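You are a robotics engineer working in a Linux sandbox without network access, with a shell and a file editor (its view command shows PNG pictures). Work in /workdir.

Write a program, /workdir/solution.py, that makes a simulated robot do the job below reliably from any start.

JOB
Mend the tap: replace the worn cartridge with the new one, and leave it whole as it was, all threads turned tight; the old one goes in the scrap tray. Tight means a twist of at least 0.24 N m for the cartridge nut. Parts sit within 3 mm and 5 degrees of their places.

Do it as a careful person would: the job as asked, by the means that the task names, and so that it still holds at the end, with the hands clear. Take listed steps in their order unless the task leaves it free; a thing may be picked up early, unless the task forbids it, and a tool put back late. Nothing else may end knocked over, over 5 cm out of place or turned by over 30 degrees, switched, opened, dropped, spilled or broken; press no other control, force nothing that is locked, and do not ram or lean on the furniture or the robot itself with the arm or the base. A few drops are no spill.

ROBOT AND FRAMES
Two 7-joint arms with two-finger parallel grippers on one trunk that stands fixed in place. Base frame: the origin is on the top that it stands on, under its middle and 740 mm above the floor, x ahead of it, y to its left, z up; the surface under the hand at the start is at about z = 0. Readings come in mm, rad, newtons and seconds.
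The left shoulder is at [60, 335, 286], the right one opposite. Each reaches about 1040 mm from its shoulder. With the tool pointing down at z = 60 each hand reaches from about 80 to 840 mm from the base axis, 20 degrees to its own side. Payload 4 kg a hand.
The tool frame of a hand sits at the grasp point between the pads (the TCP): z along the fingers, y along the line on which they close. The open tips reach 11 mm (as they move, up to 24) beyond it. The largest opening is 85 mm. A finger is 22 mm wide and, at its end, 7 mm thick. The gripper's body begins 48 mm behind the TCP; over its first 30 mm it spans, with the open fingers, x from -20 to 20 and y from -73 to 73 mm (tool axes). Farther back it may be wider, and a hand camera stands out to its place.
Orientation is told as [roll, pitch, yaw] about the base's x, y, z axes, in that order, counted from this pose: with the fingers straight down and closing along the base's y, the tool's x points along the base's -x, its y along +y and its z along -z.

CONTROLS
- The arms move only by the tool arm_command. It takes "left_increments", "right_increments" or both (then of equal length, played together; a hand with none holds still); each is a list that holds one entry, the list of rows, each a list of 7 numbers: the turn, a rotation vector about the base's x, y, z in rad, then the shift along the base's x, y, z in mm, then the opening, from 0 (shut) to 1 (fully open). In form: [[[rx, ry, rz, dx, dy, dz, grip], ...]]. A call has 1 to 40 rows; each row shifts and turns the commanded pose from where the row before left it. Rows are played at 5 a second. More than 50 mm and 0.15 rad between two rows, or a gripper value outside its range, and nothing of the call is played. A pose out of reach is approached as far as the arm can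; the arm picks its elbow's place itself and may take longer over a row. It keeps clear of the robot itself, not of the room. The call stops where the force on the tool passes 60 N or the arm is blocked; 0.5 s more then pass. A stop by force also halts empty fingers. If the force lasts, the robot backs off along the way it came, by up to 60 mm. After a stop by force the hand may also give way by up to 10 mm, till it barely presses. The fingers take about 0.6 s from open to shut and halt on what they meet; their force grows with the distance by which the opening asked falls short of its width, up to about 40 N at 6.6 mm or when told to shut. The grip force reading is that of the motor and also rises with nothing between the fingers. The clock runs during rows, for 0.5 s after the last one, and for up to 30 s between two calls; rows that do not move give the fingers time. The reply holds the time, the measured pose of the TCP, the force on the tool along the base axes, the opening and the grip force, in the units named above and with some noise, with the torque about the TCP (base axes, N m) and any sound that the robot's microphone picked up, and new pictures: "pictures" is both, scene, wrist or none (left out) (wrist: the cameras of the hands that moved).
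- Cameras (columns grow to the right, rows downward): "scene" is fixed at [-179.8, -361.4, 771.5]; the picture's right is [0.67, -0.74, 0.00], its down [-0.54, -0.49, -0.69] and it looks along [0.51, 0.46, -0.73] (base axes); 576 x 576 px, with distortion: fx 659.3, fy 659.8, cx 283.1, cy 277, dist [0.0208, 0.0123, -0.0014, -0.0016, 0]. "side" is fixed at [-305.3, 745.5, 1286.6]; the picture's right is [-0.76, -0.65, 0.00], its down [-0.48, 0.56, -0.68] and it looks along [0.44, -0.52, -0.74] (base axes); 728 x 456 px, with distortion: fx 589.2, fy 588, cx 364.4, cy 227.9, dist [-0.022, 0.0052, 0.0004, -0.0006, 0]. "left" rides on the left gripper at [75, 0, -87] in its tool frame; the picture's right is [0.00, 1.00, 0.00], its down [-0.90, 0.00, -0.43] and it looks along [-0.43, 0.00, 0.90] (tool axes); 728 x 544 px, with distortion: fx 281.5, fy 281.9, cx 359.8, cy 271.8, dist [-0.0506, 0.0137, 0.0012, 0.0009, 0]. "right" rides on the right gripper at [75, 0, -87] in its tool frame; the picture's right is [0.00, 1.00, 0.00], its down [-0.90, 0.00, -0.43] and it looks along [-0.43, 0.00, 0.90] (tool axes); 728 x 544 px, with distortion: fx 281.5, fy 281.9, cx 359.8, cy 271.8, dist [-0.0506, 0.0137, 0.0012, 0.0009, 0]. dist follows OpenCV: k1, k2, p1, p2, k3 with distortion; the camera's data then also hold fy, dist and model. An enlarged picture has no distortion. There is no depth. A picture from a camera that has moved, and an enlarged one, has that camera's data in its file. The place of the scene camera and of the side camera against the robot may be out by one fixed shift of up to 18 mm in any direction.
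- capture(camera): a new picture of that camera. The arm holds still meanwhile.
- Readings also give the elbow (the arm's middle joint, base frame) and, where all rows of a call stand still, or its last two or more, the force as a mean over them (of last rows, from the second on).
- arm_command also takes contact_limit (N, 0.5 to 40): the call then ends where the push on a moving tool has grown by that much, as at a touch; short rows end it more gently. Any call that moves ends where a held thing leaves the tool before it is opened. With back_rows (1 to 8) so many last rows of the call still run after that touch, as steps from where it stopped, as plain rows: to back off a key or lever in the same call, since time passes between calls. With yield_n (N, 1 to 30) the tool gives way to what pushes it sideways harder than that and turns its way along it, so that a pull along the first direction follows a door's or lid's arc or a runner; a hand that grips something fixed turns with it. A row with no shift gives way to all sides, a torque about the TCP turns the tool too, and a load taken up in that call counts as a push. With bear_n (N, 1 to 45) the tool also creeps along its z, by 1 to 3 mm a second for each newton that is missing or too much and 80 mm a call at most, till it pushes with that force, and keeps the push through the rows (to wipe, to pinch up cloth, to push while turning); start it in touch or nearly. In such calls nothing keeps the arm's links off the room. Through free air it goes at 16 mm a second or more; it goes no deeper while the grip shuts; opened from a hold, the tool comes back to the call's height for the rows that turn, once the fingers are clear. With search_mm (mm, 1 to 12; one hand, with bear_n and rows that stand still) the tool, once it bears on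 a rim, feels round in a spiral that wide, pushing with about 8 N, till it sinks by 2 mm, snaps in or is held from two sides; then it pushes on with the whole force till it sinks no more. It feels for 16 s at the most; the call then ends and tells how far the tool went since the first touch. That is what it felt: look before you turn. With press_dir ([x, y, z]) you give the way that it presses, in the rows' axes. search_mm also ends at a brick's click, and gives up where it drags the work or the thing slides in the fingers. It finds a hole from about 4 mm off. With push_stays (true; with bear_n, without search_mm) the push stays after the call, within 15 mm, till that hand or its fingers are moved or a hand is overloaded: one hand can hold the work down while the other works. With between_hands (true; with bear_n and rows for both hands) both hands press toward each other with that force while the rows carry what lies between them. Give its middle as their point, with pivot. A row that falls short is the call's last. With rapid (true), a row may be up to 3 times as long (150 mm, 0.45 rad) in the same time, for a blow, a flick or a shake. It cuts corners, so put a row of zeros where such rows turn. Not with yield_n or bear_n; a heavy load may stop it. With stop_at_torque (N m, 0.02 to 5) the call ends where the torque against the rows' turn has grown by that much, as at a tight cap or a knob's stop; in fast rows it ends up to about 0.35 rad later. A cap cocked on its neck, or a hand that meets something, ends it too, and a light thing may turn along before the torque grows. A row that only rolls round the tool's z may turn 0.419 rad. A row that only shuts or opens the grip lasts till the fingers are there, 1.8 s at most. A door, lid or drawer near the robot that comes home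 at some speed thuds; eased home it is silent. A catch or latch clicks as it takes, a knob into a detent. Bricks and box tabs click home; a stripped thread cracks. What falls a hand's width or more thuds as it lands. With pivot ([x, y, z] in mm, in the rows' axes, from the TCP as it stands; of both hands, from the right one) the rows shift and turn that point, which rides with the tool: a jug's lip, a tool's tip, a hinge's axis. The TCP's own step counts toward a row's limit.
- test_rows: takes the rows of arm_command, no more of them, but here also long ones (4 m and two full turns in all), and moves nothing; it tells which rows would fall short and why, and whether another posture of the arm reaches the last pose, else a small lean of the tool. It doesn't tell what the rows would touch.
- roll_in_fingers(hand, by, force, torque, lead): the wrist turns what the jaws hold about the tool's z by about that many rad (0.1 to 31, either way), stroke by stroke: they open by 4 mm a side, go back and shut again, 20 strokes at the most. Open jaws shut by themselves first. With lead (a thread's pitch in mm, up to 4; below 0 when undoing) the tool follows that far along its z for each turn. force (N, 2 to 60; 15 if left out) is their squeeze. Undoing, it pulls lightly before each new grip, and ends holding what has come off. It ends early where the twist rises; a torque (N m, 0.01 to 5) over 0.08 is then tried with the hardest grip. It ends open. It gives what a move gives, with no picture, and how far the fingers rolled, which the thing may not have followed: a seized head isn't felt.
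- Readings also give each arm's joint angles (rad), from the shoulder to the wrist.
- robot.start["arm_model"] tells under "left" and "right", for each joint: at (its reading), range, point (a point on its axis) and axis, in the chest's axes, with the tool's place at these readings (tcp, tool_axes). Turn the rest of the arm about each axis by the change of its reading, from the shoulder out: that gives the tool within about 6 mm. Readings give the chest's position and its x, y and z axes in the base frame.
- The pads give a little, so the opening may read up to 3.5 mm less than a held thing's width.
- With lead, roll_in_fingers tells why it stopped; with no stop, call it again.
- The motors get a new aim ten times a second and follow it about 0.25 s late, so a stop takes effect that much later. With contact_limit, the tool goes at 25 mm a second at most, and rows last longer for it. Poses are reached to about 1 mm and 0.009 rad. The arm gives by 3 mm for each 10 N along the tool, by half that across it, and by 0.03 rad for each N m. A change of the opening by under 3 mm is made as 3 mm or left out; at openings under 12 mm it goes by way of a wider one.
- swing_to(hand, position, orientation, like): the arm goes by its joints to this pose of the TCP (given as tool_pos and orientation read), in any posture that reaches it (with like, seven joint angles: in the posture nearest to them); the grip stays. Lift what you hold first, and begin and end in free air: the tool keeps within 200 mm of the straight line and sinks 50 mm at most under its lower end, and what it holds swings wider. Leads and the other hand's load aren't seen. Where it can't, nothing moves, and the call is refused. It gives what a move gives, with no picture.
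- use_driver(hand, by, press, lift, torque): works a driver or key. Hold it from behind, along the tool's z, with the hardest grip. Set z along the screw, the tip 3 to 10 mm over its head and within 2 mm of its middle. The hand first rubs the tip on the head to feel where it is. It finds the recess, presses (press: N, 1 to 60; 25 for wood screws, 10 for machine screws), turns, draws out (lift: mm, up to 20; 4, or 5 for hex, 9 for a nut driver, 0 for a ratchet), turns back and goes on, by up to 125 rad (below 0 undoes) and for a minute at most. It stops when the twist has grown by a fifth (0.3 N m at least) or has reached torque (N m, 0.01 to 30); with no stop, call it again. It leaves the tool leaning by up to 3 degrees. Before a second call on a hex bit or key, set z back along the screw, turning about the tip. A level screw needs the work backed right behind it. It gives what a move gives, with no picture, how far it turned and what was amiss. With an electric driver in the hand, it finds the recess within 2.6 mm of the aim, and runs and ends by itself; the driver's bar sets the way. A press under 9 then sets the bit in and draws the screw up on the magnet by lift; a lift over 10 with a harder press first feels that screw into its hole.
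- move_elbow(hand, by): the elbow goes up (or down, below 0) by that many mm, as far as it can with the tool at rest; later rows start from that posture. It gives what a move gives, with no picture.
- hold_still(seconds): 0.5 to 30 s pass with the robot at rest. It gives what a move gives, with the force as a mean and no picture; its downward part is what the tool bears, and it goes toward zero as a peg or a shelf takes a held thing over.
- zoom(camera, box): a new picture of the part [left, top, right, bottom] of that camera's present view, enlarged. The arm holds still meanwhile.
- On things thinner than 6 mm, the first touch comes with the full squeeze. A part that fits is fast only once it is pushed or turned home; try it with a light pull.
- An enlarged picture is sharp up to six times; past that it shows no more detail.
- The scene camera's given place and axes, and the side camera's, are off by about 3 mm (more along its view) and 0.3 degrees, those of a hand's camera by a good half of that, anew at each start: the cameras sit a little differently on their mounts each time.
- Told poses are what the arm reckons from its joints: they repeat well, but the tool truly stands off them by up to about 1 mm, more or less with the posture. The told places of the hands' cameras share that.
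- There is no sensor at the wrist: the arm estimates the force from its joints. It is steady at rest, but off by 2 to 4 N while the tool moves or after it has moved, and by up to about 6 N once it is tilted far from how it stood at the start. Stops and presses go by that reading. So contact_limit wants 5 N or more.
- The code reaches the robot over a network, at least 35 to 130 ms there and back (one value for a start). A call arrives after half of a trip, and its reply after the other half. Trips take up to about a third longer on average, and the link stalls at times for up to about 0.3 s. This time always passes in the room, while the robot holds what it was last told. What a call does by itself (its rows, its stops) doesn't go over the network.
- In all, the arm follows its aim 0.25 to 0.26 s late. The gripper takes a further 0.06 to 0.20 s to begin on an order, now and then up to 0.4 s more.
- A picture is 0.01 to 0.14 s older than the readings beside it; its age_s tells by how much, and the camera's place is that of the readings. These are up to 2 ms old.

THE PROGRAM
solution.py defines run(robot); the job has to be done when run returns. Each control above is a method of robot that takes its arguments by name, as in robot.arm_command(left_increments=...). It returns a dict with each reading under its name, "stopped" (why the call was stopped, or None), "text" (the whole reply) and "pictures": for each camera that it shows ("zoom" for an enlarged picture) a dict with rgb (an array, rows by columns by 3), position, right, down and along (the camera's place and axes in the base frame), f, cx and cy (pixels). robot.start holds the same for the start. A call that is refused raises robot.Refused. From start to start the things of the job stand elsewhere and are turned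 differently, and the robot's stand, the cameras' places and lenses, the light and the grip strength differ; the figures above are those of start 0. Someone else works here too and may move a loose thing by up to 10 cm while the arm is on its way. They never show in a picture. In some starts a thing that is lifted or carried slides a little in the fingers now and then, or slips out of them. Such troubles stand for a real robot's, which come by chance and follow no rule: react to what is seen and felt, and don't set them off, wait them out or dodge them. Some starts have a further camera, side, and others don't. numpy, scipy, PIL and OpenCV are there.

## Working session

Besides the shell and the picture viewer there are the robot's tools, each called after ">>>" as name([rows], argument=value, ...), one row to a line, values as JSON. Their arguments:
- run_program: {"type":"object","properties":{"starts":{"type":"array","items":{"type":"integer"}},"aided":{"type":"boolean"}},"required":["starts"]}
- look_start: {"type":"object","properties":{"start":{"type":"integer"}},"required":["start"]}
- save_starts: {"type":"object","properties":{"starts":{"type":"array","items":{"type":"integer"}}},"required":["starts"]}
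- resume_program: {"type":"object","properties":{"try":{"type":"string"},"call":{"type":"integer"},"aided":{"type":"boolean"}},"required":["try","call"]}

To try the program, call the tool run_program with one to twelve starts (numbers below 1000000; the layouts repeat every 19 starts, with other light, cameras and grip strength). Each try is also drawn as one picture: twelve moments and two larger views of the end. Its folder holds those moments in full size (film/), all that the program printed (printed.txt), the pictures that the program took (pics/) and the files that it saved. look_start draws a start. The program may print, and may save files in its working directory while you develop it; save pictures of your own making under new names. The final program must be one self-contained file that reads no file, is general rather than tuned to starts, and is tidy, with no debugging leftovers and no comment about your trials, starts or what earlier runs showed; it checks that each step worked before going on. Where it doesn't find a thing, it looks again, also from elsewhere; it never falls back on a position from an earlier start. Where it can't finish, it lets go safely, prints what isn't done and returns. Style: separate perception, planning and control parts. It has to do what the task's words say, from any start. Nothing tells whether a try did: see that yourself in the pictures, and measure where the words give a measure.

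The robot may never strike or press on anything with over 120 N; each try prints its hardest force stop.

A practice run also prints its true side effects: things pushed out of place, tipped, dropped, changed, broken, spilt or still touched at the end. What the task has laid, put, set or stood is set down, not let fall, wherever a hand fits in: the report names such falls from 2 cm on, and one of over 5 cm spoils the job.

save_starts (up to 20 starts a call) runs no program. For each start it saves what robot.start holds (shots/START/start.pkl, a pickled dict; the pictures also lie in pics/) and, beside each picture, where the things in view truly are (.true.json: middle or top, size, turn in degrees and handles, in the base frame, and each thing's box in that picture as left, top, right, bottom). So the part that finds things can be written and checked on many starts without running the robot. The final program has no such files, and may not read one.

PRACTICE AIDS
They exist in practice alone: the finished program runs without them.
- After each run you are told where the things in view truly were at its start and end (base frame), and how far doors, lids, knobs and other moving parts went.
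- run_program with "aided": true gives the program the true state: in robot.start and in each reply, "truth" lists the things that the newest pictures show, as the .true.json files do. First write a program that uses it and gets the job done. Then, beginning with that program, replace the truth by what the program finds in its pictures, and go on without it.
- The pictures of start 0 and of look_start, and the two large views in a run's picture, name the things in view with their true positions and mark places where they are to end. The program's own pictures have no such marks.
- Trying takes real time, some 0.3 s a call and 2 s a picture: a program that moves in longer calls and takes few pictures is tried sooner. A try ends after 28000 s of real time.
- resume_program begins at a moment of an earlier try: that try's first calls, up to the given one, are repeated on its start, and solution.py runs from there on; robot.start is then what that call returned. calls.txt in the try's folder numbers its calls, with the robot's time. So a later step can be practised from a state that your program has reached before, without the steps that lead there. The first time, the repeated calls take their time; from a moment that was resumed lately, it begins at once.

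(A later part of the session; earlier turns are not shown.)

View /workdir/runs/052_start99/film.png

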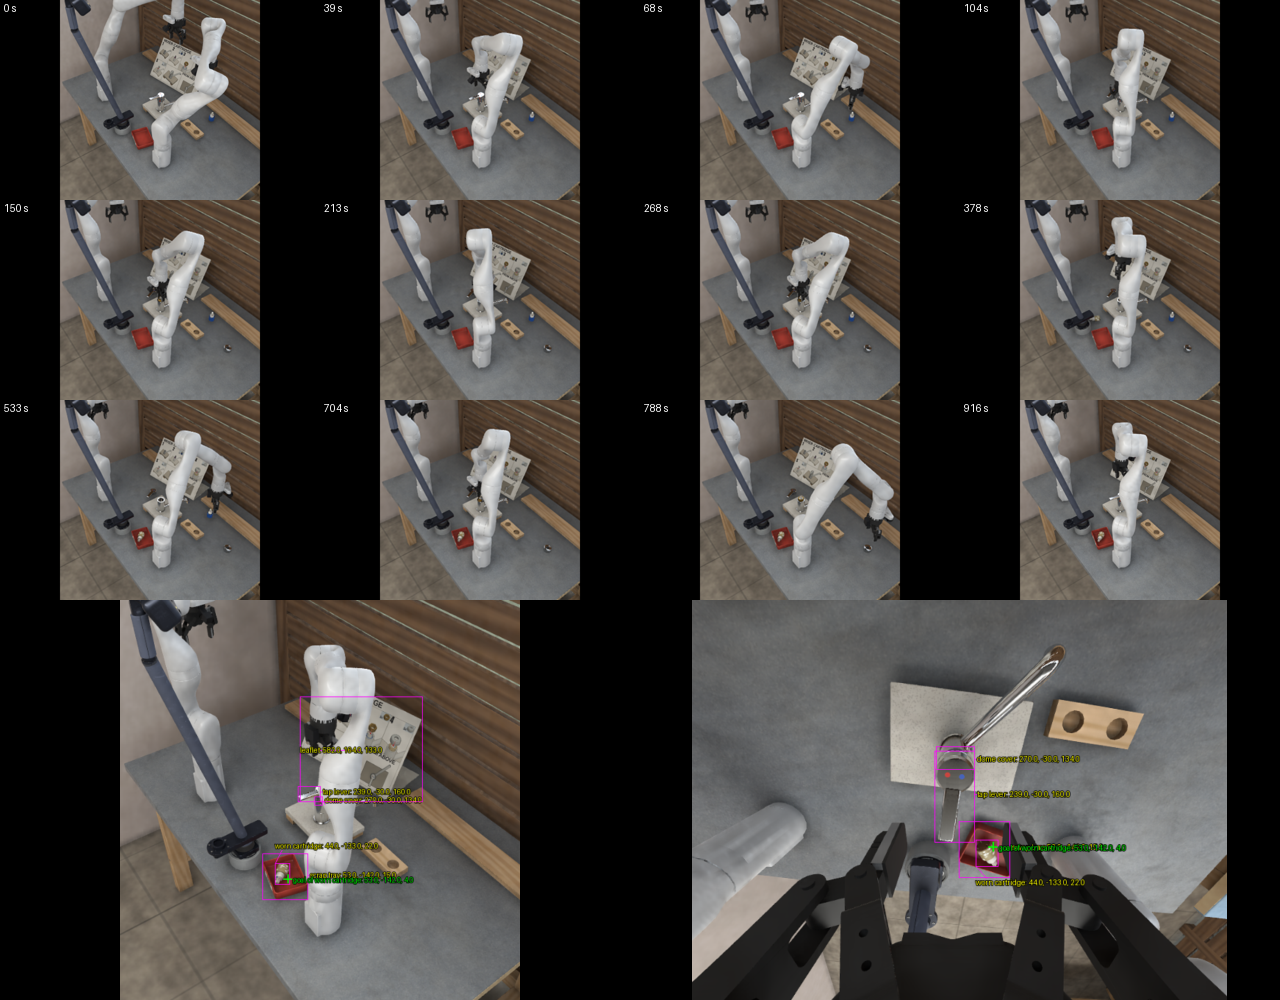

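>>> run_program(starts=[106,107,108,109,110,111,112])

```text
start 106: the program ran to its end; ended at 592 s after 395 calls; force stops 0; side effects: none; picture: runs/053_start106/film.png
truly, at the start (base frame, mm): new cartridge middle [290.0, -115.0, 34.0], turned -21.0 degrees; dome cover middle [270.0, 70.0, 134.0], turned -90.0 degrees; tap lever middle [239.0, 70.0, 160.0], turned -90.0 degrees; scrap top [39.0, -166.0, 4.0], turned -113.0 degrees; leaflet middle [514.0, 272.0, 133.0], turned -80.0 degrees
truly, at the end (base frame, mm): new cartridge middle [270.0, 70.0, 121.0], turned -90.0 degrees; dome cover middle [270.0, 70.0, 134.0], turned -92.0 degrees; tap lever middle [239.0, 70.0, 160.0], turned -91.0 degrees; worn cartridge middle [39.0, -170.0, 38.0], turned -114.0 degrees; scrap top [39.0, -166.0, 4.0], turned -113.0 degrees; leaflet middle [514.0, 272.0, 133.0], turned -80.0 degrees; scrap tray middle [39.0, -166.0, 15.0], turned -113.0 degrees
Trying again: the fingers did not close on the cartridge nut as they should.
The tap is mended.
real 840s cpu 37s calls 262 mem 455 MB

start 107: the program ran to its end; ended at 578 s after 387 calls; force stops 0; side effects: none; picture: runs/053_start107/film.png
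truly, at the start (base frame, mm): new cartridge middle [262.0, 59.0, 34.0], turned 15.0 degrees; dome cover middle [270.0, 270.0, 134.0], turned -90.0 degrees; tap lever middle [239.0, 270.0, 160.0], turned -90.0 degrees; scrap top [2.0, 151.0, 4.0], turned -55.0 degrees; leaflet middle [557.0, 454.0, 133.0], turned -105.0 degrees; pine offcut middle [610.0, -90.0, 10.0], turned -91.0 degrees; pine offcut middle [610.0, 830.0, 10.0], turned -87.0 degrees
truly, at the end (base frame, mm): new cartridge middle [270.0, 270.0, 121.0], turned -88.0 degrees; dome cover middle [270.0, 270.0, 134.0], turned -93.0 degrees; tap lever middle [239.0, 270.0, 160.0], turned -90.0 degrees; worn cartridge middle [2.0, 151.0, 38.0], turned -54.0 degrees; scrap top [2.0, 151.0, 4.0], turned -55.0 degrees; leaflet middle [557.0, 454.0, 133.0], turned -105.0 degrees; scrap tray middle [2.0, 151.0, 15.0], turned -55.0 degrees
Trying again: it does not show how the cartridge nut sits in the fingers.
Could not set it aside: the cartridge nut has slipped out of the fingers.
Trying again: the lever is not in its seat.
The tap is mended.
real 788s cpu 31s calls 277 mem 451 MB

start 108: the program ran to its end; ended at 625 s after 396 calls; force stops 0; side effects: none; picture: runs/053_start108/film.png
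truly, at the start (base frame, mm): new cartridge middle [448.0, -128.0, 34.0], turned 133.0 degrees; dome cover middle [320.0, 120.0, 134.0], turned -90.0 degrees; tap lever middle [289.0, 120.0, 160.0], turned -90.0 degrees; scrap top [171.0, -95.0, 4.0], turned -68.0 degrees; leaflet middle [578.0, 324.0, 133.0], turned -81.0 degrees; pine offcut middle [660.0, -240.0, 10.0], turned -91.0 degrees; scrap tray middle [171.0, -95.0, 15.0], turned -68.0 degrees
truly, at the end (base frame, mm): new cartridge middle [320.0, 120.0, 121.0], turned -89.0 degrees; dome cover middle [320.0, 120.0, 134.0], turned -91.0 degrees; tap lever middle [289.0, 121.0, 160.0], turned -92.0 degrees; worn cartridge middle [171.0, -94.0, 38.0], turned -111.0 degrees; scrap top [171.0, -95.0, 4.0], turned -68.0 degrees; leaflet middle [578.0, 324.0, 133.0], turned -81.0 degrees; scrap tray middle [171.0, -95.0, 15.0], turned -68.0 degrees
Trying again: the new cartridge is not where it was.
Trying again: the lever is not in its seat.
The tap is mended.
real 815s cpu 35s calls 282 mem 435 MB

start 109: the program ran to its end; ended at 499 s after 331 calls; force stops 0; side effects: none; picture: runs/053_start109/film.png
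truly, at the start (base frame, mm): new cartridge middle [465.0, -266.0, 34.0], turned 57.0 degrees; dome cover middle [354.0, -184.0, 134.0], turned -45.0 degrees; tap lever middle [331.0, -206.0, 160.0], turned -45.0 degrees; scrap top [241.0, -477.0, 4.0], turned -41.0 degrees; leaflet middle [413.0, 130.0, 133.0], turned -49.0 degrees; scrap tray middle [241.0, -477.0, 15.0], turned -41.0 degrees
truly, at the end (base frame, mm): new cartridge middle [354.0, -183.0, 121.0], turned -43.0 degrees; dome cover middle [354.0, -184.0, 134.0], turned -44.0 degrees; tap lever middle [331.0, -206.0, 160.0], turned -45.0 degrees; worn cartridge middle [264.0, -495.0, 38.0], turned -174.0 degrees; scrap top [241.0, -477.0, 4.0], turned -41.0 degrees; leaflet middle [413.0, 130.0, 133.0], turned -49.0 degrees; scrap tray middle [241.0, -477.0, 15.0], turned -41.0 degrees
The tap is mended.
real 693s cpu 28s calls 244 mem 469 MB

start 110: the program ran to its end; ended at 538 s after 357 calls; force stops 0; side effects: none; picture: runs/053_start110/film.png
truly, at the start (base frame, mm): new cartridge middle [230.0, -42.0, 34.0], turned 134.0 degrees; dome cover middle [320.0, 120.0, 134.0], turned -90.0 degrees; tap lever middle [289.0, 120.0, 160.0], turned -90.0 degrees; scrap top [112.0, -113.0, 4.0], turned -75.0 degrees; leaflet middle [581.0, 312.0, 133.0], turned -93.0 degrees; scrap tray middle [112.0, -113.0, 15.0], turned -75.0 degrees
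truly, at the end (base frame, mm): new cartridge middle [320.0, 120.0, 121.0], turned -88.0 degrees; cartridge nut middle [320.0, 120.0, 130.0], turned -117.0 degrees; dome cover middle [320.0, 120.0, 134.0], turned -98.0 degrees; tap lever middle [289.0, 121.0, 160.0], turned -91.0 degrees; worn cartridge middle [113.0, -114.0, 38.0], turned -121.0 degrees; scrap top [112.0, -113.0, 4.0], turned -75.0 degrees; leaflet middle [581.0, 312.0, 133.0], turned -93.0 degrees; scrap tray middle [112.0, -113.0, 15.0], turned -75.0 degrees
Trying again: the dome cover can't be put there as it is held.
The tap is mended.
real 765s cpu 28s calls 258 mem 450 MB

start 111: the program ran to its end; ended at 467 s after 324 calls; force stops 0; side effects: none; picture: runs/053_start111/film.png
truly, at the start (base frame, mm): new cartridge middle [318.0, -118.0, 34.0], turned 51.0 degrees; dome cover middle [320.0, 20.0, 134.0], turned -90.0 degrees; tap lever middle [289.0, 20.0, 160.0], turned -90.0 degrees; scrap top [89.0, -145.0, 4.0], turned -90.0 degrees; leaflet middle [615.0, 228.0, 133.0], turned -101.0 degrees
truly, at the end (base frame, mm): new cartridge middle [320.0, 20.0, 121.0], turned -91.0 degrees; cartridge nut middle [320.0, 20.0, 130.0], turned -109.0 degrees; dome cover middle [320.0, 20.0, 134.0], turned -91.0 degrees; tap lever middle [289.0, 20.0, 160.0], turned -91.0 degrees; worn cartridge middle [88.0, -146.0, 38.0], turned -137.0 degrees; scrap top [89.0, -145.0, 4.0], turned -90.0 degrees; scrap tray middle [89.0, -145.0, 15.0], turned -90.0 degrees; leaflet middle [615.0, 228.0, 133.0], turned -101.0 degrees
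The tap is mended.
real 685s cpu 25s calls 238 mem 455 MB

start 112: the program ran to its end; ended at 484 s after 325 calls; force stops 0; side effects: none; picture: runs/053_start112/film.png
truly, at the start (base frame, mm): new cartridge middle [441.0, -120.0, 34.0], turned -93.0 degrees; dome cover middle [320.0, -80.0, 134.0], turned -90.0 degrees; tap lever middle [289.0, -80.0, 160.0], turned -90.0 degrees; scrap top [181.0, -165.0, 4.0], turned -88.0 degrees; leaflet middle [616.0, 118.0, 133.0], turned -84.0 degrees
truly, at the end (base frame, mm): new cartridge middle [320.0, -80.0, 121.0], turned -89.0 degrees; dome cover middle [320.0, -80.0, 134.0], turned -90.0 degrees; tap lever middle [289.0, -80.0, 160.0], turned -89.0 degrees; worn cartridge middle [181.0, -165.0, 38.0], turned -134.0 degrees; scrap top [182.0, -165.0, 4.0], turned -88.0 degrees; scrap tray middle [182.0, -165.0, 15.0], turned -88.0 degrees; leaflet middle [616.0, 118.0, 133.0], turned -84.0 degrees
The tap is mended.
real 691s cpu 28s calls 239 mem 459 MB
```

```bash
cd /workdir; for s in 107 108; do grep "survey" runs/053_start$s/log.txt | cut -c1-80; awk '/== step 7/,0' runs/053_start$s/log.txt | sed 's/q\[[^]]*\]//' | cut -c1-250; echo; done
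```

```text
  survey ('right', '(270.08 269.67 0.00|y0.0 t0.0)', {'SPOUT': '(270.08 269.67 0
== step 7 done (push on the dome cover) call 336 t=510
  grasp ('LEVER', ('w45 p0 c0.0', '(409.51 -130.16 26.79|y-143.1 t0.0)')) [0.1s]
    t515 r arm_ {} (409.54 -129.79 86.87|y-143.2 t0.3) w60.1 F[ 0.2 -1.5  0.7]   
    t516 r arm_ {} (409.64 -129.69 86.77|y-143.2 t0.4) w60.1 F[-0.1 -0.6  0.4]   
  #42 standing LEVER (409.19 -130.22 0.00|y29.4 t0.0) s=0.72  [0.5s]
    t518 r arm_ {} (408.62 -130.35 58.38|y-143.1 t0.0) w60.1 F[-1.3  0.  -1. ]   
    t520 r arm_ {'contact_limit': 9} (409.62 -130.35 27.18|y-143.1 t0.0) w60.1 F[ 0.6 -1.3  2.4]   
    t520 r arm_ {} (409.72 -130.35 27.18|y-143.1 t0.0) w60.1 F[ 0.7 -1.3  2.4]   
    t521 r arm_ {} (408.82 -129.55 26.18|y-143.1 t0.0) w60.1 F[-0.9  0.2  2.5]   
    t523 r arm_ {} (408.52 -130.15 26.29|y-143.0 t0.0) w44.3 F[-1.7 -0.4  1.2]   
    t525 r arm_ {} (408.22 -130.15 86.58|y-143.0 t0.1) w44.3 F[-0.1 -0.3 -1.2]   
  #43 held LEVER (408.58 -129.67 61.30|y30.0 t0.2) s=0.79 moved [-0.66  0.02 -0.52] [-0.01 -0.42 -0.67] [0.3s]
    t530 r arm_ {} (269.49 269.27 228.87|y-173.0 t0.0) w44.3 F[-0.9 -2.5 -1.6]   
  #44 held LEVER (268.58 268.84 202.47|y0.7 t0.4) s=0.66 moved [-0.07  0.02  0.13] [ 0.   -0.28 -0.62] [0.3s]
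    t533 r arm_ {'contact_limit': 12} (271.22 269.40 189.87|y-173.9 t1.0) w44.3 F[ 0.4  0.7 -1. ]   
  #45 held LEVER (271.43 269.67 163.85|y-0.2 t0.4) s=0.69 moved [ 0.11  0.03 -0.05] [ 0.    0.35 -0.05] [0.2s]
    t534 r arm_ {} (270.44 270.50 188.50|y-173.6 t0.2) w44.3 F[-0.7  0.1 -0.1]   
    t535 r arm_ {} (269.54 269.80 189.70|y-174.1 t0.1) w44.3 F[-0.8  0.1 -1.1]   
    t538 r arm_ {'contact_limit': 6} (270.04 269.50 171.90|y-173.7 t0.4) w44.3 F[-0.6 -0.6  1.1]  stopped in row 11 (right hand): the force on the tool changed by as much as was asked; the commanded 
  lower_to 2.05 (270.01 269.37 146.05|y0.1 t0.0) [5.5s]
    t542 r arm_ {'contact_limit': 22} (270.34 269.90 170.30|y-173.4 t0.3) w44.1 F[-0.6  0.  -1. ]  stopped in row 13 (right hand): the force on the tool changed by as much as was asked; the commanded ['heard: snap']
    t543 r arm_ {} (270.23 269.91 170.40|y-173.4 t0.7) w60.5 F[-1.1 -0.9  1.1]   
    t544 r arm_ {} (270.33 270.10 231.30|y-173.4 t0.7) w60.5 F[-0.9  0.4 -0.1]   
    t545 r arm_ {} (270.43 270.01 230.90|y-173.4 t0.6) w60.5 F[-1.5  0.  -0.5]   
  #46 standing LEVER (269.94 269.68 144.00|y-4.1 t0.0) s=0.79  [0.4s]
Trying again: the lever is not in its seat.
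    t546 r arm_ {} (270.37 269.86 230.95|y-173.4 t0.8) w68.5 F[-1.6  0.1 -0.5]   
    t547 r arm_ {} (270.16 269.86 259.05|y-173.4 t0.9) w68.5 F[-0.3 -0.2  0.6]   
  grasp ('LEVER', ('w45 p0 c0.0', '(269.94 269.68 170.79|y-176.6 t0.0)')) [0.1s]
    t549 r arm_ {} (269.57 269.55 231.35|y-176.5 t0.3) w68.5 F[-0.9 -0.2  1.7]   
    t550 r arm_ {} (269.57 269.55 231.15|y-176.5 t0.3) w61.1 F[-1.  -0.2  1.9]   
  #47 standing LEVER (269.77 269.70 144.00|y-4.2 t0.0) s=0.77  [0.4s]
    t551 r arm_ {} (269.70 269.89 202.49|y-176.6 t0.0) w61.1 F[-1.5  0.6  0.7]   
    t553 r arm_ {'contact_limit': 9} (269.50 269.59 171.29|y-176.6 t0.0) w61.1 F[-1.8 -0.6  1.1]   
    t554 r arm_ {} (269.50 269.69 171.09|y-177.1 t0.0) w61.1 F[-0.2 -0.6  1.1]   
    t555 r arm_ {} (269.50 269.79 170.19|y-176.7 t0.1) w61.1 F[-1.4 -0.5  0.6]   
    t557 r arm_ {} (270.10 269.59 171.69|y-176.6 t0.0) w44.3 F[-0.8 -0.2  3.1]   
    t559 r arm_ {} (270.00 270.19 231.09|y-176.6 t0.0) w44.3 F[-0.8 -0.7 -1.9]   ['heard: pop']
  #48 held LEVER (270.13 270.18 203.88|y-4.8 t0.6) s=0.71 moved [ 0.22  0.02 -1.18] [ 0.01 -0.68  0.65] [0.2s]
    t561 r arm_ {} (269.19 269.34 229.89|y-171.7 t0.8) w44.3 F[ 0.1 -0.4  0.4]   
  #49 held LEVER (269.16 269.49 203.47|y0.4 t0.0) s=0.71 moved [-0.09  0.    0.16] [ 0.01  0.02 -0.27] [0.2s]
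    t564 r arm_ {'contact_limit': 12} (269.80 269.87 189.35|y-172.1 t0.7) w44.3 F[-1.2 -0.1 -0.1]   
  #50 held LEVER (269.62 269.74 163.14|y-0.1 t0.3) s=0.71 moved [ 0.16  0.01 -0.12] [0.   0.48 0.04] [0.2s]
    t565 r arm_ {} (270.89 269.55 190.39|y-172.1 t0.6) w44.3 F[-0.5 -1.4 -1.1]   
    t565 r arm_ {} (269.80 269.14 189.89|y-171.6 t0.1) w44.3 F[-0.7 -0.9  0.1]   
    t568 r arm_ {'contact_limit': 6} (270.30 270.05 172.79|y-172.1 t0.1) w44.3 F[-2.2 -1.3  1.5]  stopped in row 11 (right hand): the force on the tool changed by as much as was asked; the commanded 
  lower_to 2.24 (270.27 270.01 146.24|y-0.1 t0.0) [3.9s]
    t572 r arm_ {'contact_limit': 22} (270.40 269.74 170.89|y-171.9 t0.3) w44.3 F[-0.5 -2.4  0.5]  stopped in row 15 (right hand): the force on the tool changed by as much as was asked; the commanded ['heard: snap']
    t573 r arm_ {} (269.40 270.44 171.99|y-171.9 t0.3) w60.5 F[-0.3 -0.5  1. ]   
    t575 r arm_ {} (269.30 270.04 231.79|y-171.9 t0.4) w60.5 F[ 0.4  1.1 -1.1]   
    t575 r arm_ {} (269.10 270.14 231.59|y-171.9 t0.3) w60.5 F[ 1.   0.6 -0.7]   
  #51 standing LEVER (269.72 269.62 144.00|y-0.2 t0.0) s=0.75  [0.3s]
== step 8 done (push on the lever) call 386 t=575
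The tap is mended.
    t578 r arm_ {} (270.19 269.92 300.88|y-172.0 t0.0) w60.5 F[-0.3 -1.   1.2]   
real 788s cpu 31s calls 277 mem 451 MB

  survey ('right', '(319.26 120.43 0.00|y0.1 t0.0)', {'SPOUT': '(319.26 120.43 0
== step 7 done (push on the dome cover) call 337 t=544
  grasp ('LEVER', ('w45 p0 c0.0', '(459.17 -299.06 26.79|y-173.7 t0.0)')) [0.1s]
    t550 r arm_ {} (458.55 -299.75 85.39|y-173.9 t0.2) w59.6 F[0.  0.3 1.5]   
    t550 r arm_ {} (458.75 -299.45 85.99|y-173.9 t0.0) w59.6 F[ 0.1 -0.1  2. ]   
  #41 standing LEVER (459.13 -299.29 0.00|y-1.2 t0.0) s=0.64  [0.4s]
    t552 r arm_ {} (459.31 -299.58 58.90|y-173.4 t0.2) w59.6 F[ 0.6 -0.3  3. ]   
    t554 r arm_ {'contact_limit': 9} (459.70 -299.28 26.89|y-173.8 t0.2) w59.6 F[ 0.7 -1.5  0.8]   
    t555 r arm_ {} (458.71 -299.58 26.90|y-173.7 t0.0) w59.6 F[ 0.7 -1.8 -0.1]   
    t556 r arm_ {} (459.81 -299.08 26.90|y-173.7 t0.2) w59.6 F[-0.1 -1.9 -0.3]   
    t557 r arm_ {} (459.40 -299.29 26.99|y-173.4 t0.2) w44.4 F[-0.6  0.  -0.7]   
    t560 r arm_ {} (459.31 -299.08 86.79|y-173.4 t0.0) w44.4 F[ 0.  -0.3 -1.2]   
  #42 held LEVER (459.26 -298.92 60.31|y-1.0 t0.8) s=0.70 moved [ 0.32 -0.01 -1.01] [ 0.01 -0.5  -0.26] [0.3s]
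    t565 r arm_ {} (317.69 120.55 229.69|y-172.7 t0.7) w44.4 F[ 0.3 -1.1  2.1]   
  #43 held LEVER (317.80 120.37 203.50|y1.3 t0.0) s=0.61 moved [-0.23  0.01  0.32] [ 0.    0.33 -1.54] [0.3s]
    t568 r arm_ {'contact_limit': 12} (320.24 120.61 188.81|y-173.8 t0.7) w44.4 F[ 0.7 -0.8  0.7]   
  #44 held LEVER (319.97 120.28 162.87|y0.4 t0.4) s=0.63 moved [ 0.12  0.01 -0.06] [-0.01  0.2  -0.06] [0.2s]
    t569 r arm_ {} (319.61 120.01 190.02|y-174.2 t0.2) w44.4 F[-0.3 -1.7 -0.4]   
    t570 r arm_ {} (319.61 120.31 189.52|y-174.1 t0.2) w44.4 F[-0.4 -1.5 -0.5]   
    t573 r arm_ {'contact_limit': 6} (319.51 120.40 172.42|y-173.7 t0.1) w44.4 F[-0.1 -0.6  2.1]  stopped in row 11 (right hand): the force on the tool changed by as much as was asked; the commanded 
  lower_to 2.17 (319.38 120.42 146.17|y0.4 t0.0) [4.3s]
    t577 r arm_ {'contact_limit': 22} (319.91 119.90 169.82|y-173.3 t0.4) w44.4 F[-0.2  0.  -2.7]  stopped in row 14 (right hand): the force on the tool changed by as much as was asked; the commanded ['heard: snap']
    t578 r arm_ {} (319.51 120.20 170.52|y-173.8 t0.4) w60.5 F[ 1.6 -1.8 -0.2]   ['heard: pop']
    t579 r arm_ {} (318.61 119.40 230.32|y-173.7 t0.5) w60.5 F[-0.3 -0.1 -0.4]   
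    t580 r arm_ {} (318.41 119.70 230.62|y-173.8 t0.5) w21.6 F[ 0.4 -0.2 -0.2]   
    t582 r arm_ {} (318.99 120.94 231.52|y179.8 t0.2) w21.6 F[ 0.9 -0.8 -0.4]   
    t583 r arm_ {} (319.49 119.74 200.42|y-179.6 t0.2) w21.6 F[0.1 0.  1.7]   
    t585 r arm_ {'contact_limit': 6} (319.99 120.44 194.62|y-179.9 t0.0) w21.6 F[ 1.3 -1.6  5.6]   
    t588 r arm_ {'contact_limit': 22} (319.89 120.54 193.32|y-179.9 t0.0) w21.6 F[-0.1 -1.6  2.5]  stopped in row 13 (right hand): the force on the tool changed by as much as was asked; the commanded ['heard: snap']
    t589 r arm_ {} (319.09 120.94 212.62|y-179.9 t0.0) w21.6 F[ 1.4  0.1 -0.3]   
    t590 r arm_ {} (319.19 119.44 251.32|y-179.9 t0.0) w21.6 F[-0.8  0.7 -0.4]   
    t591 r arm_ {} (319.19 119.54 251.02|y-179.9 t0.0) w60.5 F[-0.8  0.7 -0.3]   
  #45 standing LEVER (319.03 120.29 144.00|y-2.4 t0.0) s=0.75  [0.4s]
Trying again: the lever is not in its seat.
    t593 r arm_ {} (319.48 119.77 251.00|y-180.0 t0.0) w68.4 F[-0.7  0.7 -0.5]   
    t594 r arm_ {} (319.58 119.77 260.60|y-180.0 t0.0) w68.4 F[ 0.6  0.6 -1.4]   
  grasp ('LEVER', ('w45 p0 c0.0', '(319.03 120.29 170.79|y-174.9 t0.0)')) [0.1s]
    t595 r arm_ {} (319.68 120.27 230.20|y-174.9 t0.1) w68.4 F[-1.4 -0.2  1. ]   
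    t596 r arm_ {} (318.88 119.87 230.30|y-175.0 t0.1) w61.6 F[-0.7  0.2 -0.1]   
  #46 standing LEVER (319.09 120.39 144.00|y-2.2 t0.0) s=0.72  [0.4s]
    t598 r arm_ {} (319.07 120.94 202.24|y-174.9 t0.0) w61.6 F[-0.5  0.8  0.9]   
    t600 r arm_ {'contact_limit': 9} (318.67 120.24 171.34|y-174.5 t0.0) w61.6 F[ 0.4 -1.1  1.7]   
    t601 r arm_ {} (319.27 120.64 170.24|y-174.4 t0.2) w61.6 F[-0.5 -0.9 -0.2]   
    t602 r arm_ {} (319.57 120.64 171.64|y-175.0 t0.0) w61.6 F[-0.4 -2.2  1.3]   
    t603 r arm_ {} (319.57 120.34 171.64|y-174.9 t0.1) w44.4 F[-0.2 -2.6  2.1]   
    t606 r arm_ {} (319.17 120.44 231.64|y-174.9 t0.1) w44.4 F[-0.3  0.5 -2.5]   ['heard: pop']
  #47 held LEVER (319.00 120.18 204.89|y-1.6 t0.2) s=0.61 moved [ 0.28  0.02 -0.68] [-0.   -0.27 -0.57] [0.3s]
    t608 r arm_ {} (319.09 120.37 230.56|y-173.4 t0.2) w44.4 F[ 0.7  0.5 -1.9]   
  #48 held LEVER (318.89 120.17 203.72|y-0.2 t0.0) s=0.63 moved [ 0.06  0.01 -0.1 ] [-0.01  0.16  0.07] [0.2s]
    t610 r arm_ {'contact_limit': 12} (319.47 120.18 189.98|y-173.1 t0.6) w44.4 F[0.4 0.3 1.1]   
  #49 held LEVER (319.38 120.14 163.19|y0.4 t0.0) s=0.64 moved [ 0.08 -0.   -0.  ] [ 0.    0.04 -0.06] [0.2s]
    t612 r arm_ {} (319.47 120.15 189.95|y-172.8 t0.1) w44.4 F[ 1.2 -0.3  0.4]   
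    t613 r arm_ {} (318.86 121.16 190.55|y-173.3 t0.2) w44.4 F[ 1.6 -1.1  0.2]   
    t616 r arm_ {'contact_limit': 6} (319.06 120.36 172.85|y-173.3 t0.1) w44.4 F[ 1.3 -1.   3.2]  stopped in row 11 (right hand): the force on the tool changed by as much as was asked; the commanded 
  lower_to 1.99 (318.97 120.29 145.99|y0.0 t0.0) [3.3s]
    t619 r arm_ {'contact_limit': 22} (319.66 120.25 170.75|y-172.9 t0.6) w44.4 F[ 2.2 -0.4  2.5]  stopped in row 14 (right hand): the force on the tool changed by as much as was asked; the commanded ['heard: snap']
    t620 r arm_ {} (318.76 119.85 170.75|y-173.4 t0.1) w60.5 F[ 1.6 -0.4  1.6]   
    t622 r arm_ {} (318.96 119.85 231.55|y-173.4 t0.1) w60.5 F[ 0.   0.8 -0.6]   
    t622 r arm_ {} (318.86 119.85 231.25|y-173.4 t0.1) w60.5 F[ 0.1  0.5 -0.3]   
  #50 standing LEVER (319.03 120.27 144.00|y-0.9 t0.0) s=0.71  [0.4s]
== step 8 done (push on the lever) call 395 t=622
The tap is mended.
    t624 r arm_ {} (318.97 120.28 299.82|y-173.5 t0.0) w60.5 F[-0.5 -1.4 -1.3]   
real 815s cpu 35s calls 282 mem 435 MB
```

```bash
cd /workdir && n=$(grep -n "can't be put" runs/053_start110/log.txt | head -1 | cut -d: -f1); sed -n "$((n-18)),$((n+40))p" runs/053_start110/log.txt | sed 's/F\[[^]]*\]//; s/q\[[^]]*\]//' | cut -c1-200; echo; n=$(grep -n "does not show" runs/053_start107/log.txt | head -1 | cut -d: -f1); sed -n "$((n-8)),$((n+25))p" runs/053_start107/log.txt | sed 's/F\[[^]]*\]//; s/q\[[^]]*\]//' | cut -c1-200
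```

```text
    t425 l arm_ {} (319.07 120.47 150.15|y-85.6 t0.5) w34.0    
    t426 l arm_ {'stop_at_torque': 0.5} (319.09 120.50 150.05|y-87.2 t0.4) w34.0   stopped in row 3 (left hand): the torque grew by the amount asked; the commanded pose is now the mea 
    t427 l arm_ {} (319.08 120.48 150.05|y-86.1 t0.4) w50.0    
    t429 l arm_ {} (319.88 120.88 210.55|y-86.1 t0.4) w50.0    
== step 6 done (screw the nut tight) call 276 t=429
  grasp ('DOME', ('w48 p0 c0.0', '(399.58 380.93 25.36|y-172.5 t0.0)')) [0.6s]
    t434 l arm_ {} (400.81 381.45 84.64|y-172.6 t0.3) w50.0    
    t435 l arm_ {} (400.61 381.25 84.84|y-172.5 t0.1) w64.0    
  #34 standing DOME (399.62 381.22 -0.00|y59.8 t0.0) s=0.66  [0.1s]
    t436 l arm_ {} (399.61 380.89 57.88|y-172.5 t0.0) w64.0    
    t438 l arm_ {'contact_limit': 9} (399.61 380.99 25.88|y-172.5 t0.0) w64.0    
    t439 l arm_ {} (399.51 381.19 24.38|y-172.5 t0.0) w64.0    
    t440 l arm_ {} (399.51 381.49 25.57|y-172.4 t0.5) w64.0    
    t441 l arm_ {} (399.51 381.59 26.27|y-172.7 t0.5) w46.4    
    t444 l arm_ {} (400.11 381.39 85.67|y-172.7 t0.5) w46.4    
  #35 held DOME (400.06 380.87 58.66|y64.2 t0.8) s=0.73 moved [-0.48  0.03  1.  ] [ 0.03  0.86 -4.22] [0.2s]
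    t448 l arm_ {} (322.43 119.13 212.22|y127.0 t0.9) w46.4    
  #36 held DOME (321.25 120.38 190.43|y-1.5 t0.0) s=0.77 moved [ 0.07  0.03 -5.4 ] [-0.02 -0.53  1.29] [0.2s]
Trying again: the dome cover can't be put there as it is held.
    t449 l arm_ {} (321.31 120.40 231.19|y127.1 t1.4) w46.4    
  parking (96, [(260, -119, 2.0), (400, 381, 2.1), (240, -59, 2.4)]) [0.0s]
    t453 l arm_ {} (261.90 -119.69 83.88|y127.4 t0.4) w46.4    
  #37 held DOME (261.88 -119.65 61.81|y-1.0 t0.4) s=0.76 moved [ 0.05  0.01 -0.11] [-0.02  0.17  1.2 ] [0.2s]
    t456 l arm_ {'contact_limit': 12} (260.77 -120.33 37.36|y127.5 t1.1) w46.4    
  #38 held DOME (260.39 -119.92 15.75|y-1.4 t0.0) s=0.73 moved [ 0.07 -0.01 -0.04] [-0.04 -0.03  1.53] [0.2s]
    t457 l arm_ {} (260.83 -118.97 35.96|y126.9 t0.7) w46.4    
    t458 l arm_ {} (260.82 -118.56 37.34|y127.4 t0.8) w46.4    
    t460 l arm_ {'contact_limit': 6} (260.62 -119.56 21.86|y127.5 t0.7) w46.4    
  lower_to -2.70 (260.37 -119.34 0.15|y0.2 t0.0) [2.6s]
    t461 l arm_ {} (260.62 -119.56 21.76|y127.5 t0.7) w62.4    
    t462 l arm_ {} (261.62 -120.16 82.86|y127.4 t0.6) w62.4    
  #39 standing DOME (260.37 -119.94 -0.00|y0.4 t0.0) s=0.72  [0.1s]
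  grasp ('DOME', ('w48 p0 c0.0', '(260.37 -119.94 25.36|y127.5 t0.0)')) [0.6s]
    t465 l move {'by': 300} (261.02 -120.58 82.12|y127.5 t0.8) w62.4    ['left hand out of reach, approached as far as the arm can: row 1']
    t466 l arm_ {} (261.02 -120.18 85.32|y127.5 t0.5) w62.4    
    t467 l arm_ {} (261.02 -120.18 85.32|y127.5 t0.5) w62.4    
  #40 standing DOME (260.46 -119.89 -0.00|y0.4 t0.0) s=0.72  [0.1s]
    t468 l arm_ {} (260.03 -119.28 57.54|y127.5 t0.2) w62.4    
    t470 l arm_ {'contact_limit': 9} (261.13 -119.98 25.43|y127.6 t0.2) w62.4    
    t471 l arm_ {} (260.13 -120.28 25.13|y127.6 t0.2) w62.4    
    t472 l arm_ {} (261.03 -119.88 25.13|y127.5 t0.4) w62.4    
    t474 l arm_ {} (260.93 -119.68 25.83|y127.5 t0.4) w46.4    
    t476 l arm_ {} (261.43 -120.08 86.03|y127.5 t0.4) w46.4    
  #41 held DOME (260.96 -119.71 60.65|y-2.4 t0.4) s=0.76 moved [-0.41  0.03 -0.6 ] [-0.03  0.41  2.33] [0.2s]
    t480 l arm_ {} (321.05 120.52 209.98|y127.5 t0.7) w46.4    
  #42 held DOME (320.61 121.03 184.97|y-1.4 t0.0) s=0.77 moved [-0.02  0.01  0.05] [-0.02 -0.1   1.29] [0.2s]
    t483 l arm_ {'contact_limit': 12} (320.71 120.20 172.25|y127.4 t0.5) w46.4    
  #43 held DOME (320.63 120.60 147.00|y-0.9 t0.2) s=0.80 moved [ 0.12 -0.   -0.11] [-0.02  0.2   0.83] [0.2s]
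    t484 l arm_ {} (320.96 120.09 172.46|y127.4 t0.7) w46.4    
    t485 l arm_ {} (320.57 121.29 172.36|y127.4 t1.2) w46.4    
    t488 l arm_ {'contact_limit': 6} (321.07 120.29 151.06|y127.4 t0.7) w46.4    
  lower_to 0.69 (320.68 120.61 125.89|y-0.2 t0.0) [4.2s]
    t489 l arm_ {} (321.06 120.29 151.16|y127.4 t0.8) w62.4    
    t490 l arm_ {} (322.16 119.29 209.26|y127.4 t0.7) w62.4    
    t492 l arm_ {} (322.16 119.49 208.96|y127.4 t0.8) w22.5    
    t494 l arm_ {} (319.17 120.81 207.66|y-179.9 t0.3) w22.5    
    t495 l arm_ {} (320.77 121.11 174.76|y-179.9 t0.2) w22.5    
    t497 l arm_ {'contact_limit': 6} (320.27 120.51 168.85|y-179.9 t0.2) w22.5   stopped in row 5 (left hand): the force on the tool changed by as much as was asked; the commanded p 
    t500 l arm_ {'contact_limit': 22} (319.87 120.51 167.35|y-179.9 t0.2) w22.5   stopped in row 10 (left hand): the force on the tool changed by as much as was asked; the commanded  ['heard: snap']

  #28 standing NUT (169.78 50.48 0.00|y-0.2 t0.0) s=0.77  [0.2s]
    t298 r arm_ {} (170.43 50.76 61.36|y-120.2 t0.2) w50.4    
    t300 r arm_ {'contact_limit': 9} (169.53 50.07 29.06|y-120.2 t0.1) w50.4    
    t301 r arm_ {} (170.23 51.07 29.26|y-120.2 t0.0) w50.4    
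    t302 r arm_ {} (169.43 49.96 28.96|y-120.2 t0.2) w50.4    
    t304 r arm_ {} (169.73 50.26 29.86|y-120.2 t0.3) w34.0    
    t306 r arm_ {} (170.03 50.06 90.16|y-120.2 t0.3) w31.9    
  #29 held NUT (166.66 44.98 73.34|y27.9 t12.7) s=0.19 moved [ -4.22   0.02 -12.75] [  3.58 -12.45 -27.34] [0.3s]
Trying again: it does not show how the cartridge nut sits in the fingers.
    t307 r arm_ {} (169.46 50.06 92.55|y-120.2 t0.3) w0.0   stopped in row 1 (right hand): the held thing left the tool; the commanded pose is now the measured  
Could not set it aside: the cartridge nut has slipped out of the fingers.
    t308 r arm_ {} (169.46 50.06 92.25|y-120.2 t0.3) w30.0    
    t310 r arm_ {} (169.46 49.06 152.45|y-120.2 t0.3) w30.0    
    t311 r arm_ {} (169.66 49.36 152.55|y-120.2 t0.3) w85.0    
    t317 r arm_ {} (272.27 268.20 320.05|y28.3 t0.1) w85.0    
    t322 r arm_ {} (271.91 268.32 319.80|y-109.2 t0.1) w85.0    
    t326 r arm_ {} (271.42 266.47 319.95|y113.2 t0.1) w85.0    
    t331 r arm_ {} (162.80 65.49 144.95|y141.8 t0.3) w85.0    
    t335 r arm_ {} (162.56 66.94 144.68|y-103.9 t0.0) w85.0    
    t340 r arm_ {} (162.07 66.24 144.74|y33.5 t0.2) w85.0    
  #30 anyhow NUT (154.93 58.68 0.36|y62.0 t0.2) s=0.68  [0.7s]
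  grasp ('NUT', ('w34 p0 c0.0', '(154.93 58.68 29.37|y-58.0 t0.0)')) [0.2s]
    t344 r move {'by': 300} (161.83 65.62 145.12|y33.5 t0.1) w85.0    ['right hand out of reach, approached as far as the arm can: row 1']
    t348 r arm_ {} (154.93 58.98 89.62|y-57.8 t0.0) w85.0    
    t349 r arm_ {} (154.93 58.98 89.52|y-57.7 t0.0) w50.4    
  #31 standing NUT (155.04 58.41 0.00|y62.3 t0.0) s=0.77  [0.2s]
    t350 r arm_ {} (154.83 57.97 61.03|y-57.9 t0.0) w50.4    
    t352 r arm_ {'contact_limit': 9} (155.03 58.77 29.63|y-57.9 t0.0) w50.4    
    t353 r arm_ {} (154.93 58.97 30.03|y-57.7 t0.0) w50.4    
    t354 r arm_ {} (154.72 58.36 28.23|y-57.4 t0.3) w50.4    
    t355 r arm_ {} (155.02 58.36 29.33|y-57.4 t0.3) w34.0    
    t358 r arm_ {} (155.12 58.16 88.83|y-57.4 t0.3) w34.0    
  #32 held NUT (155.36 58.10 60.34|y62.6 t0.4) s=0.67 moved [ 0.06  0.02 -0.52] [-0.   -0.45 -0.38] [0.3s]
    t362 r arm_ {} (269.41 269.32 210.35|y-120.0 t0.5) w34.0    
```

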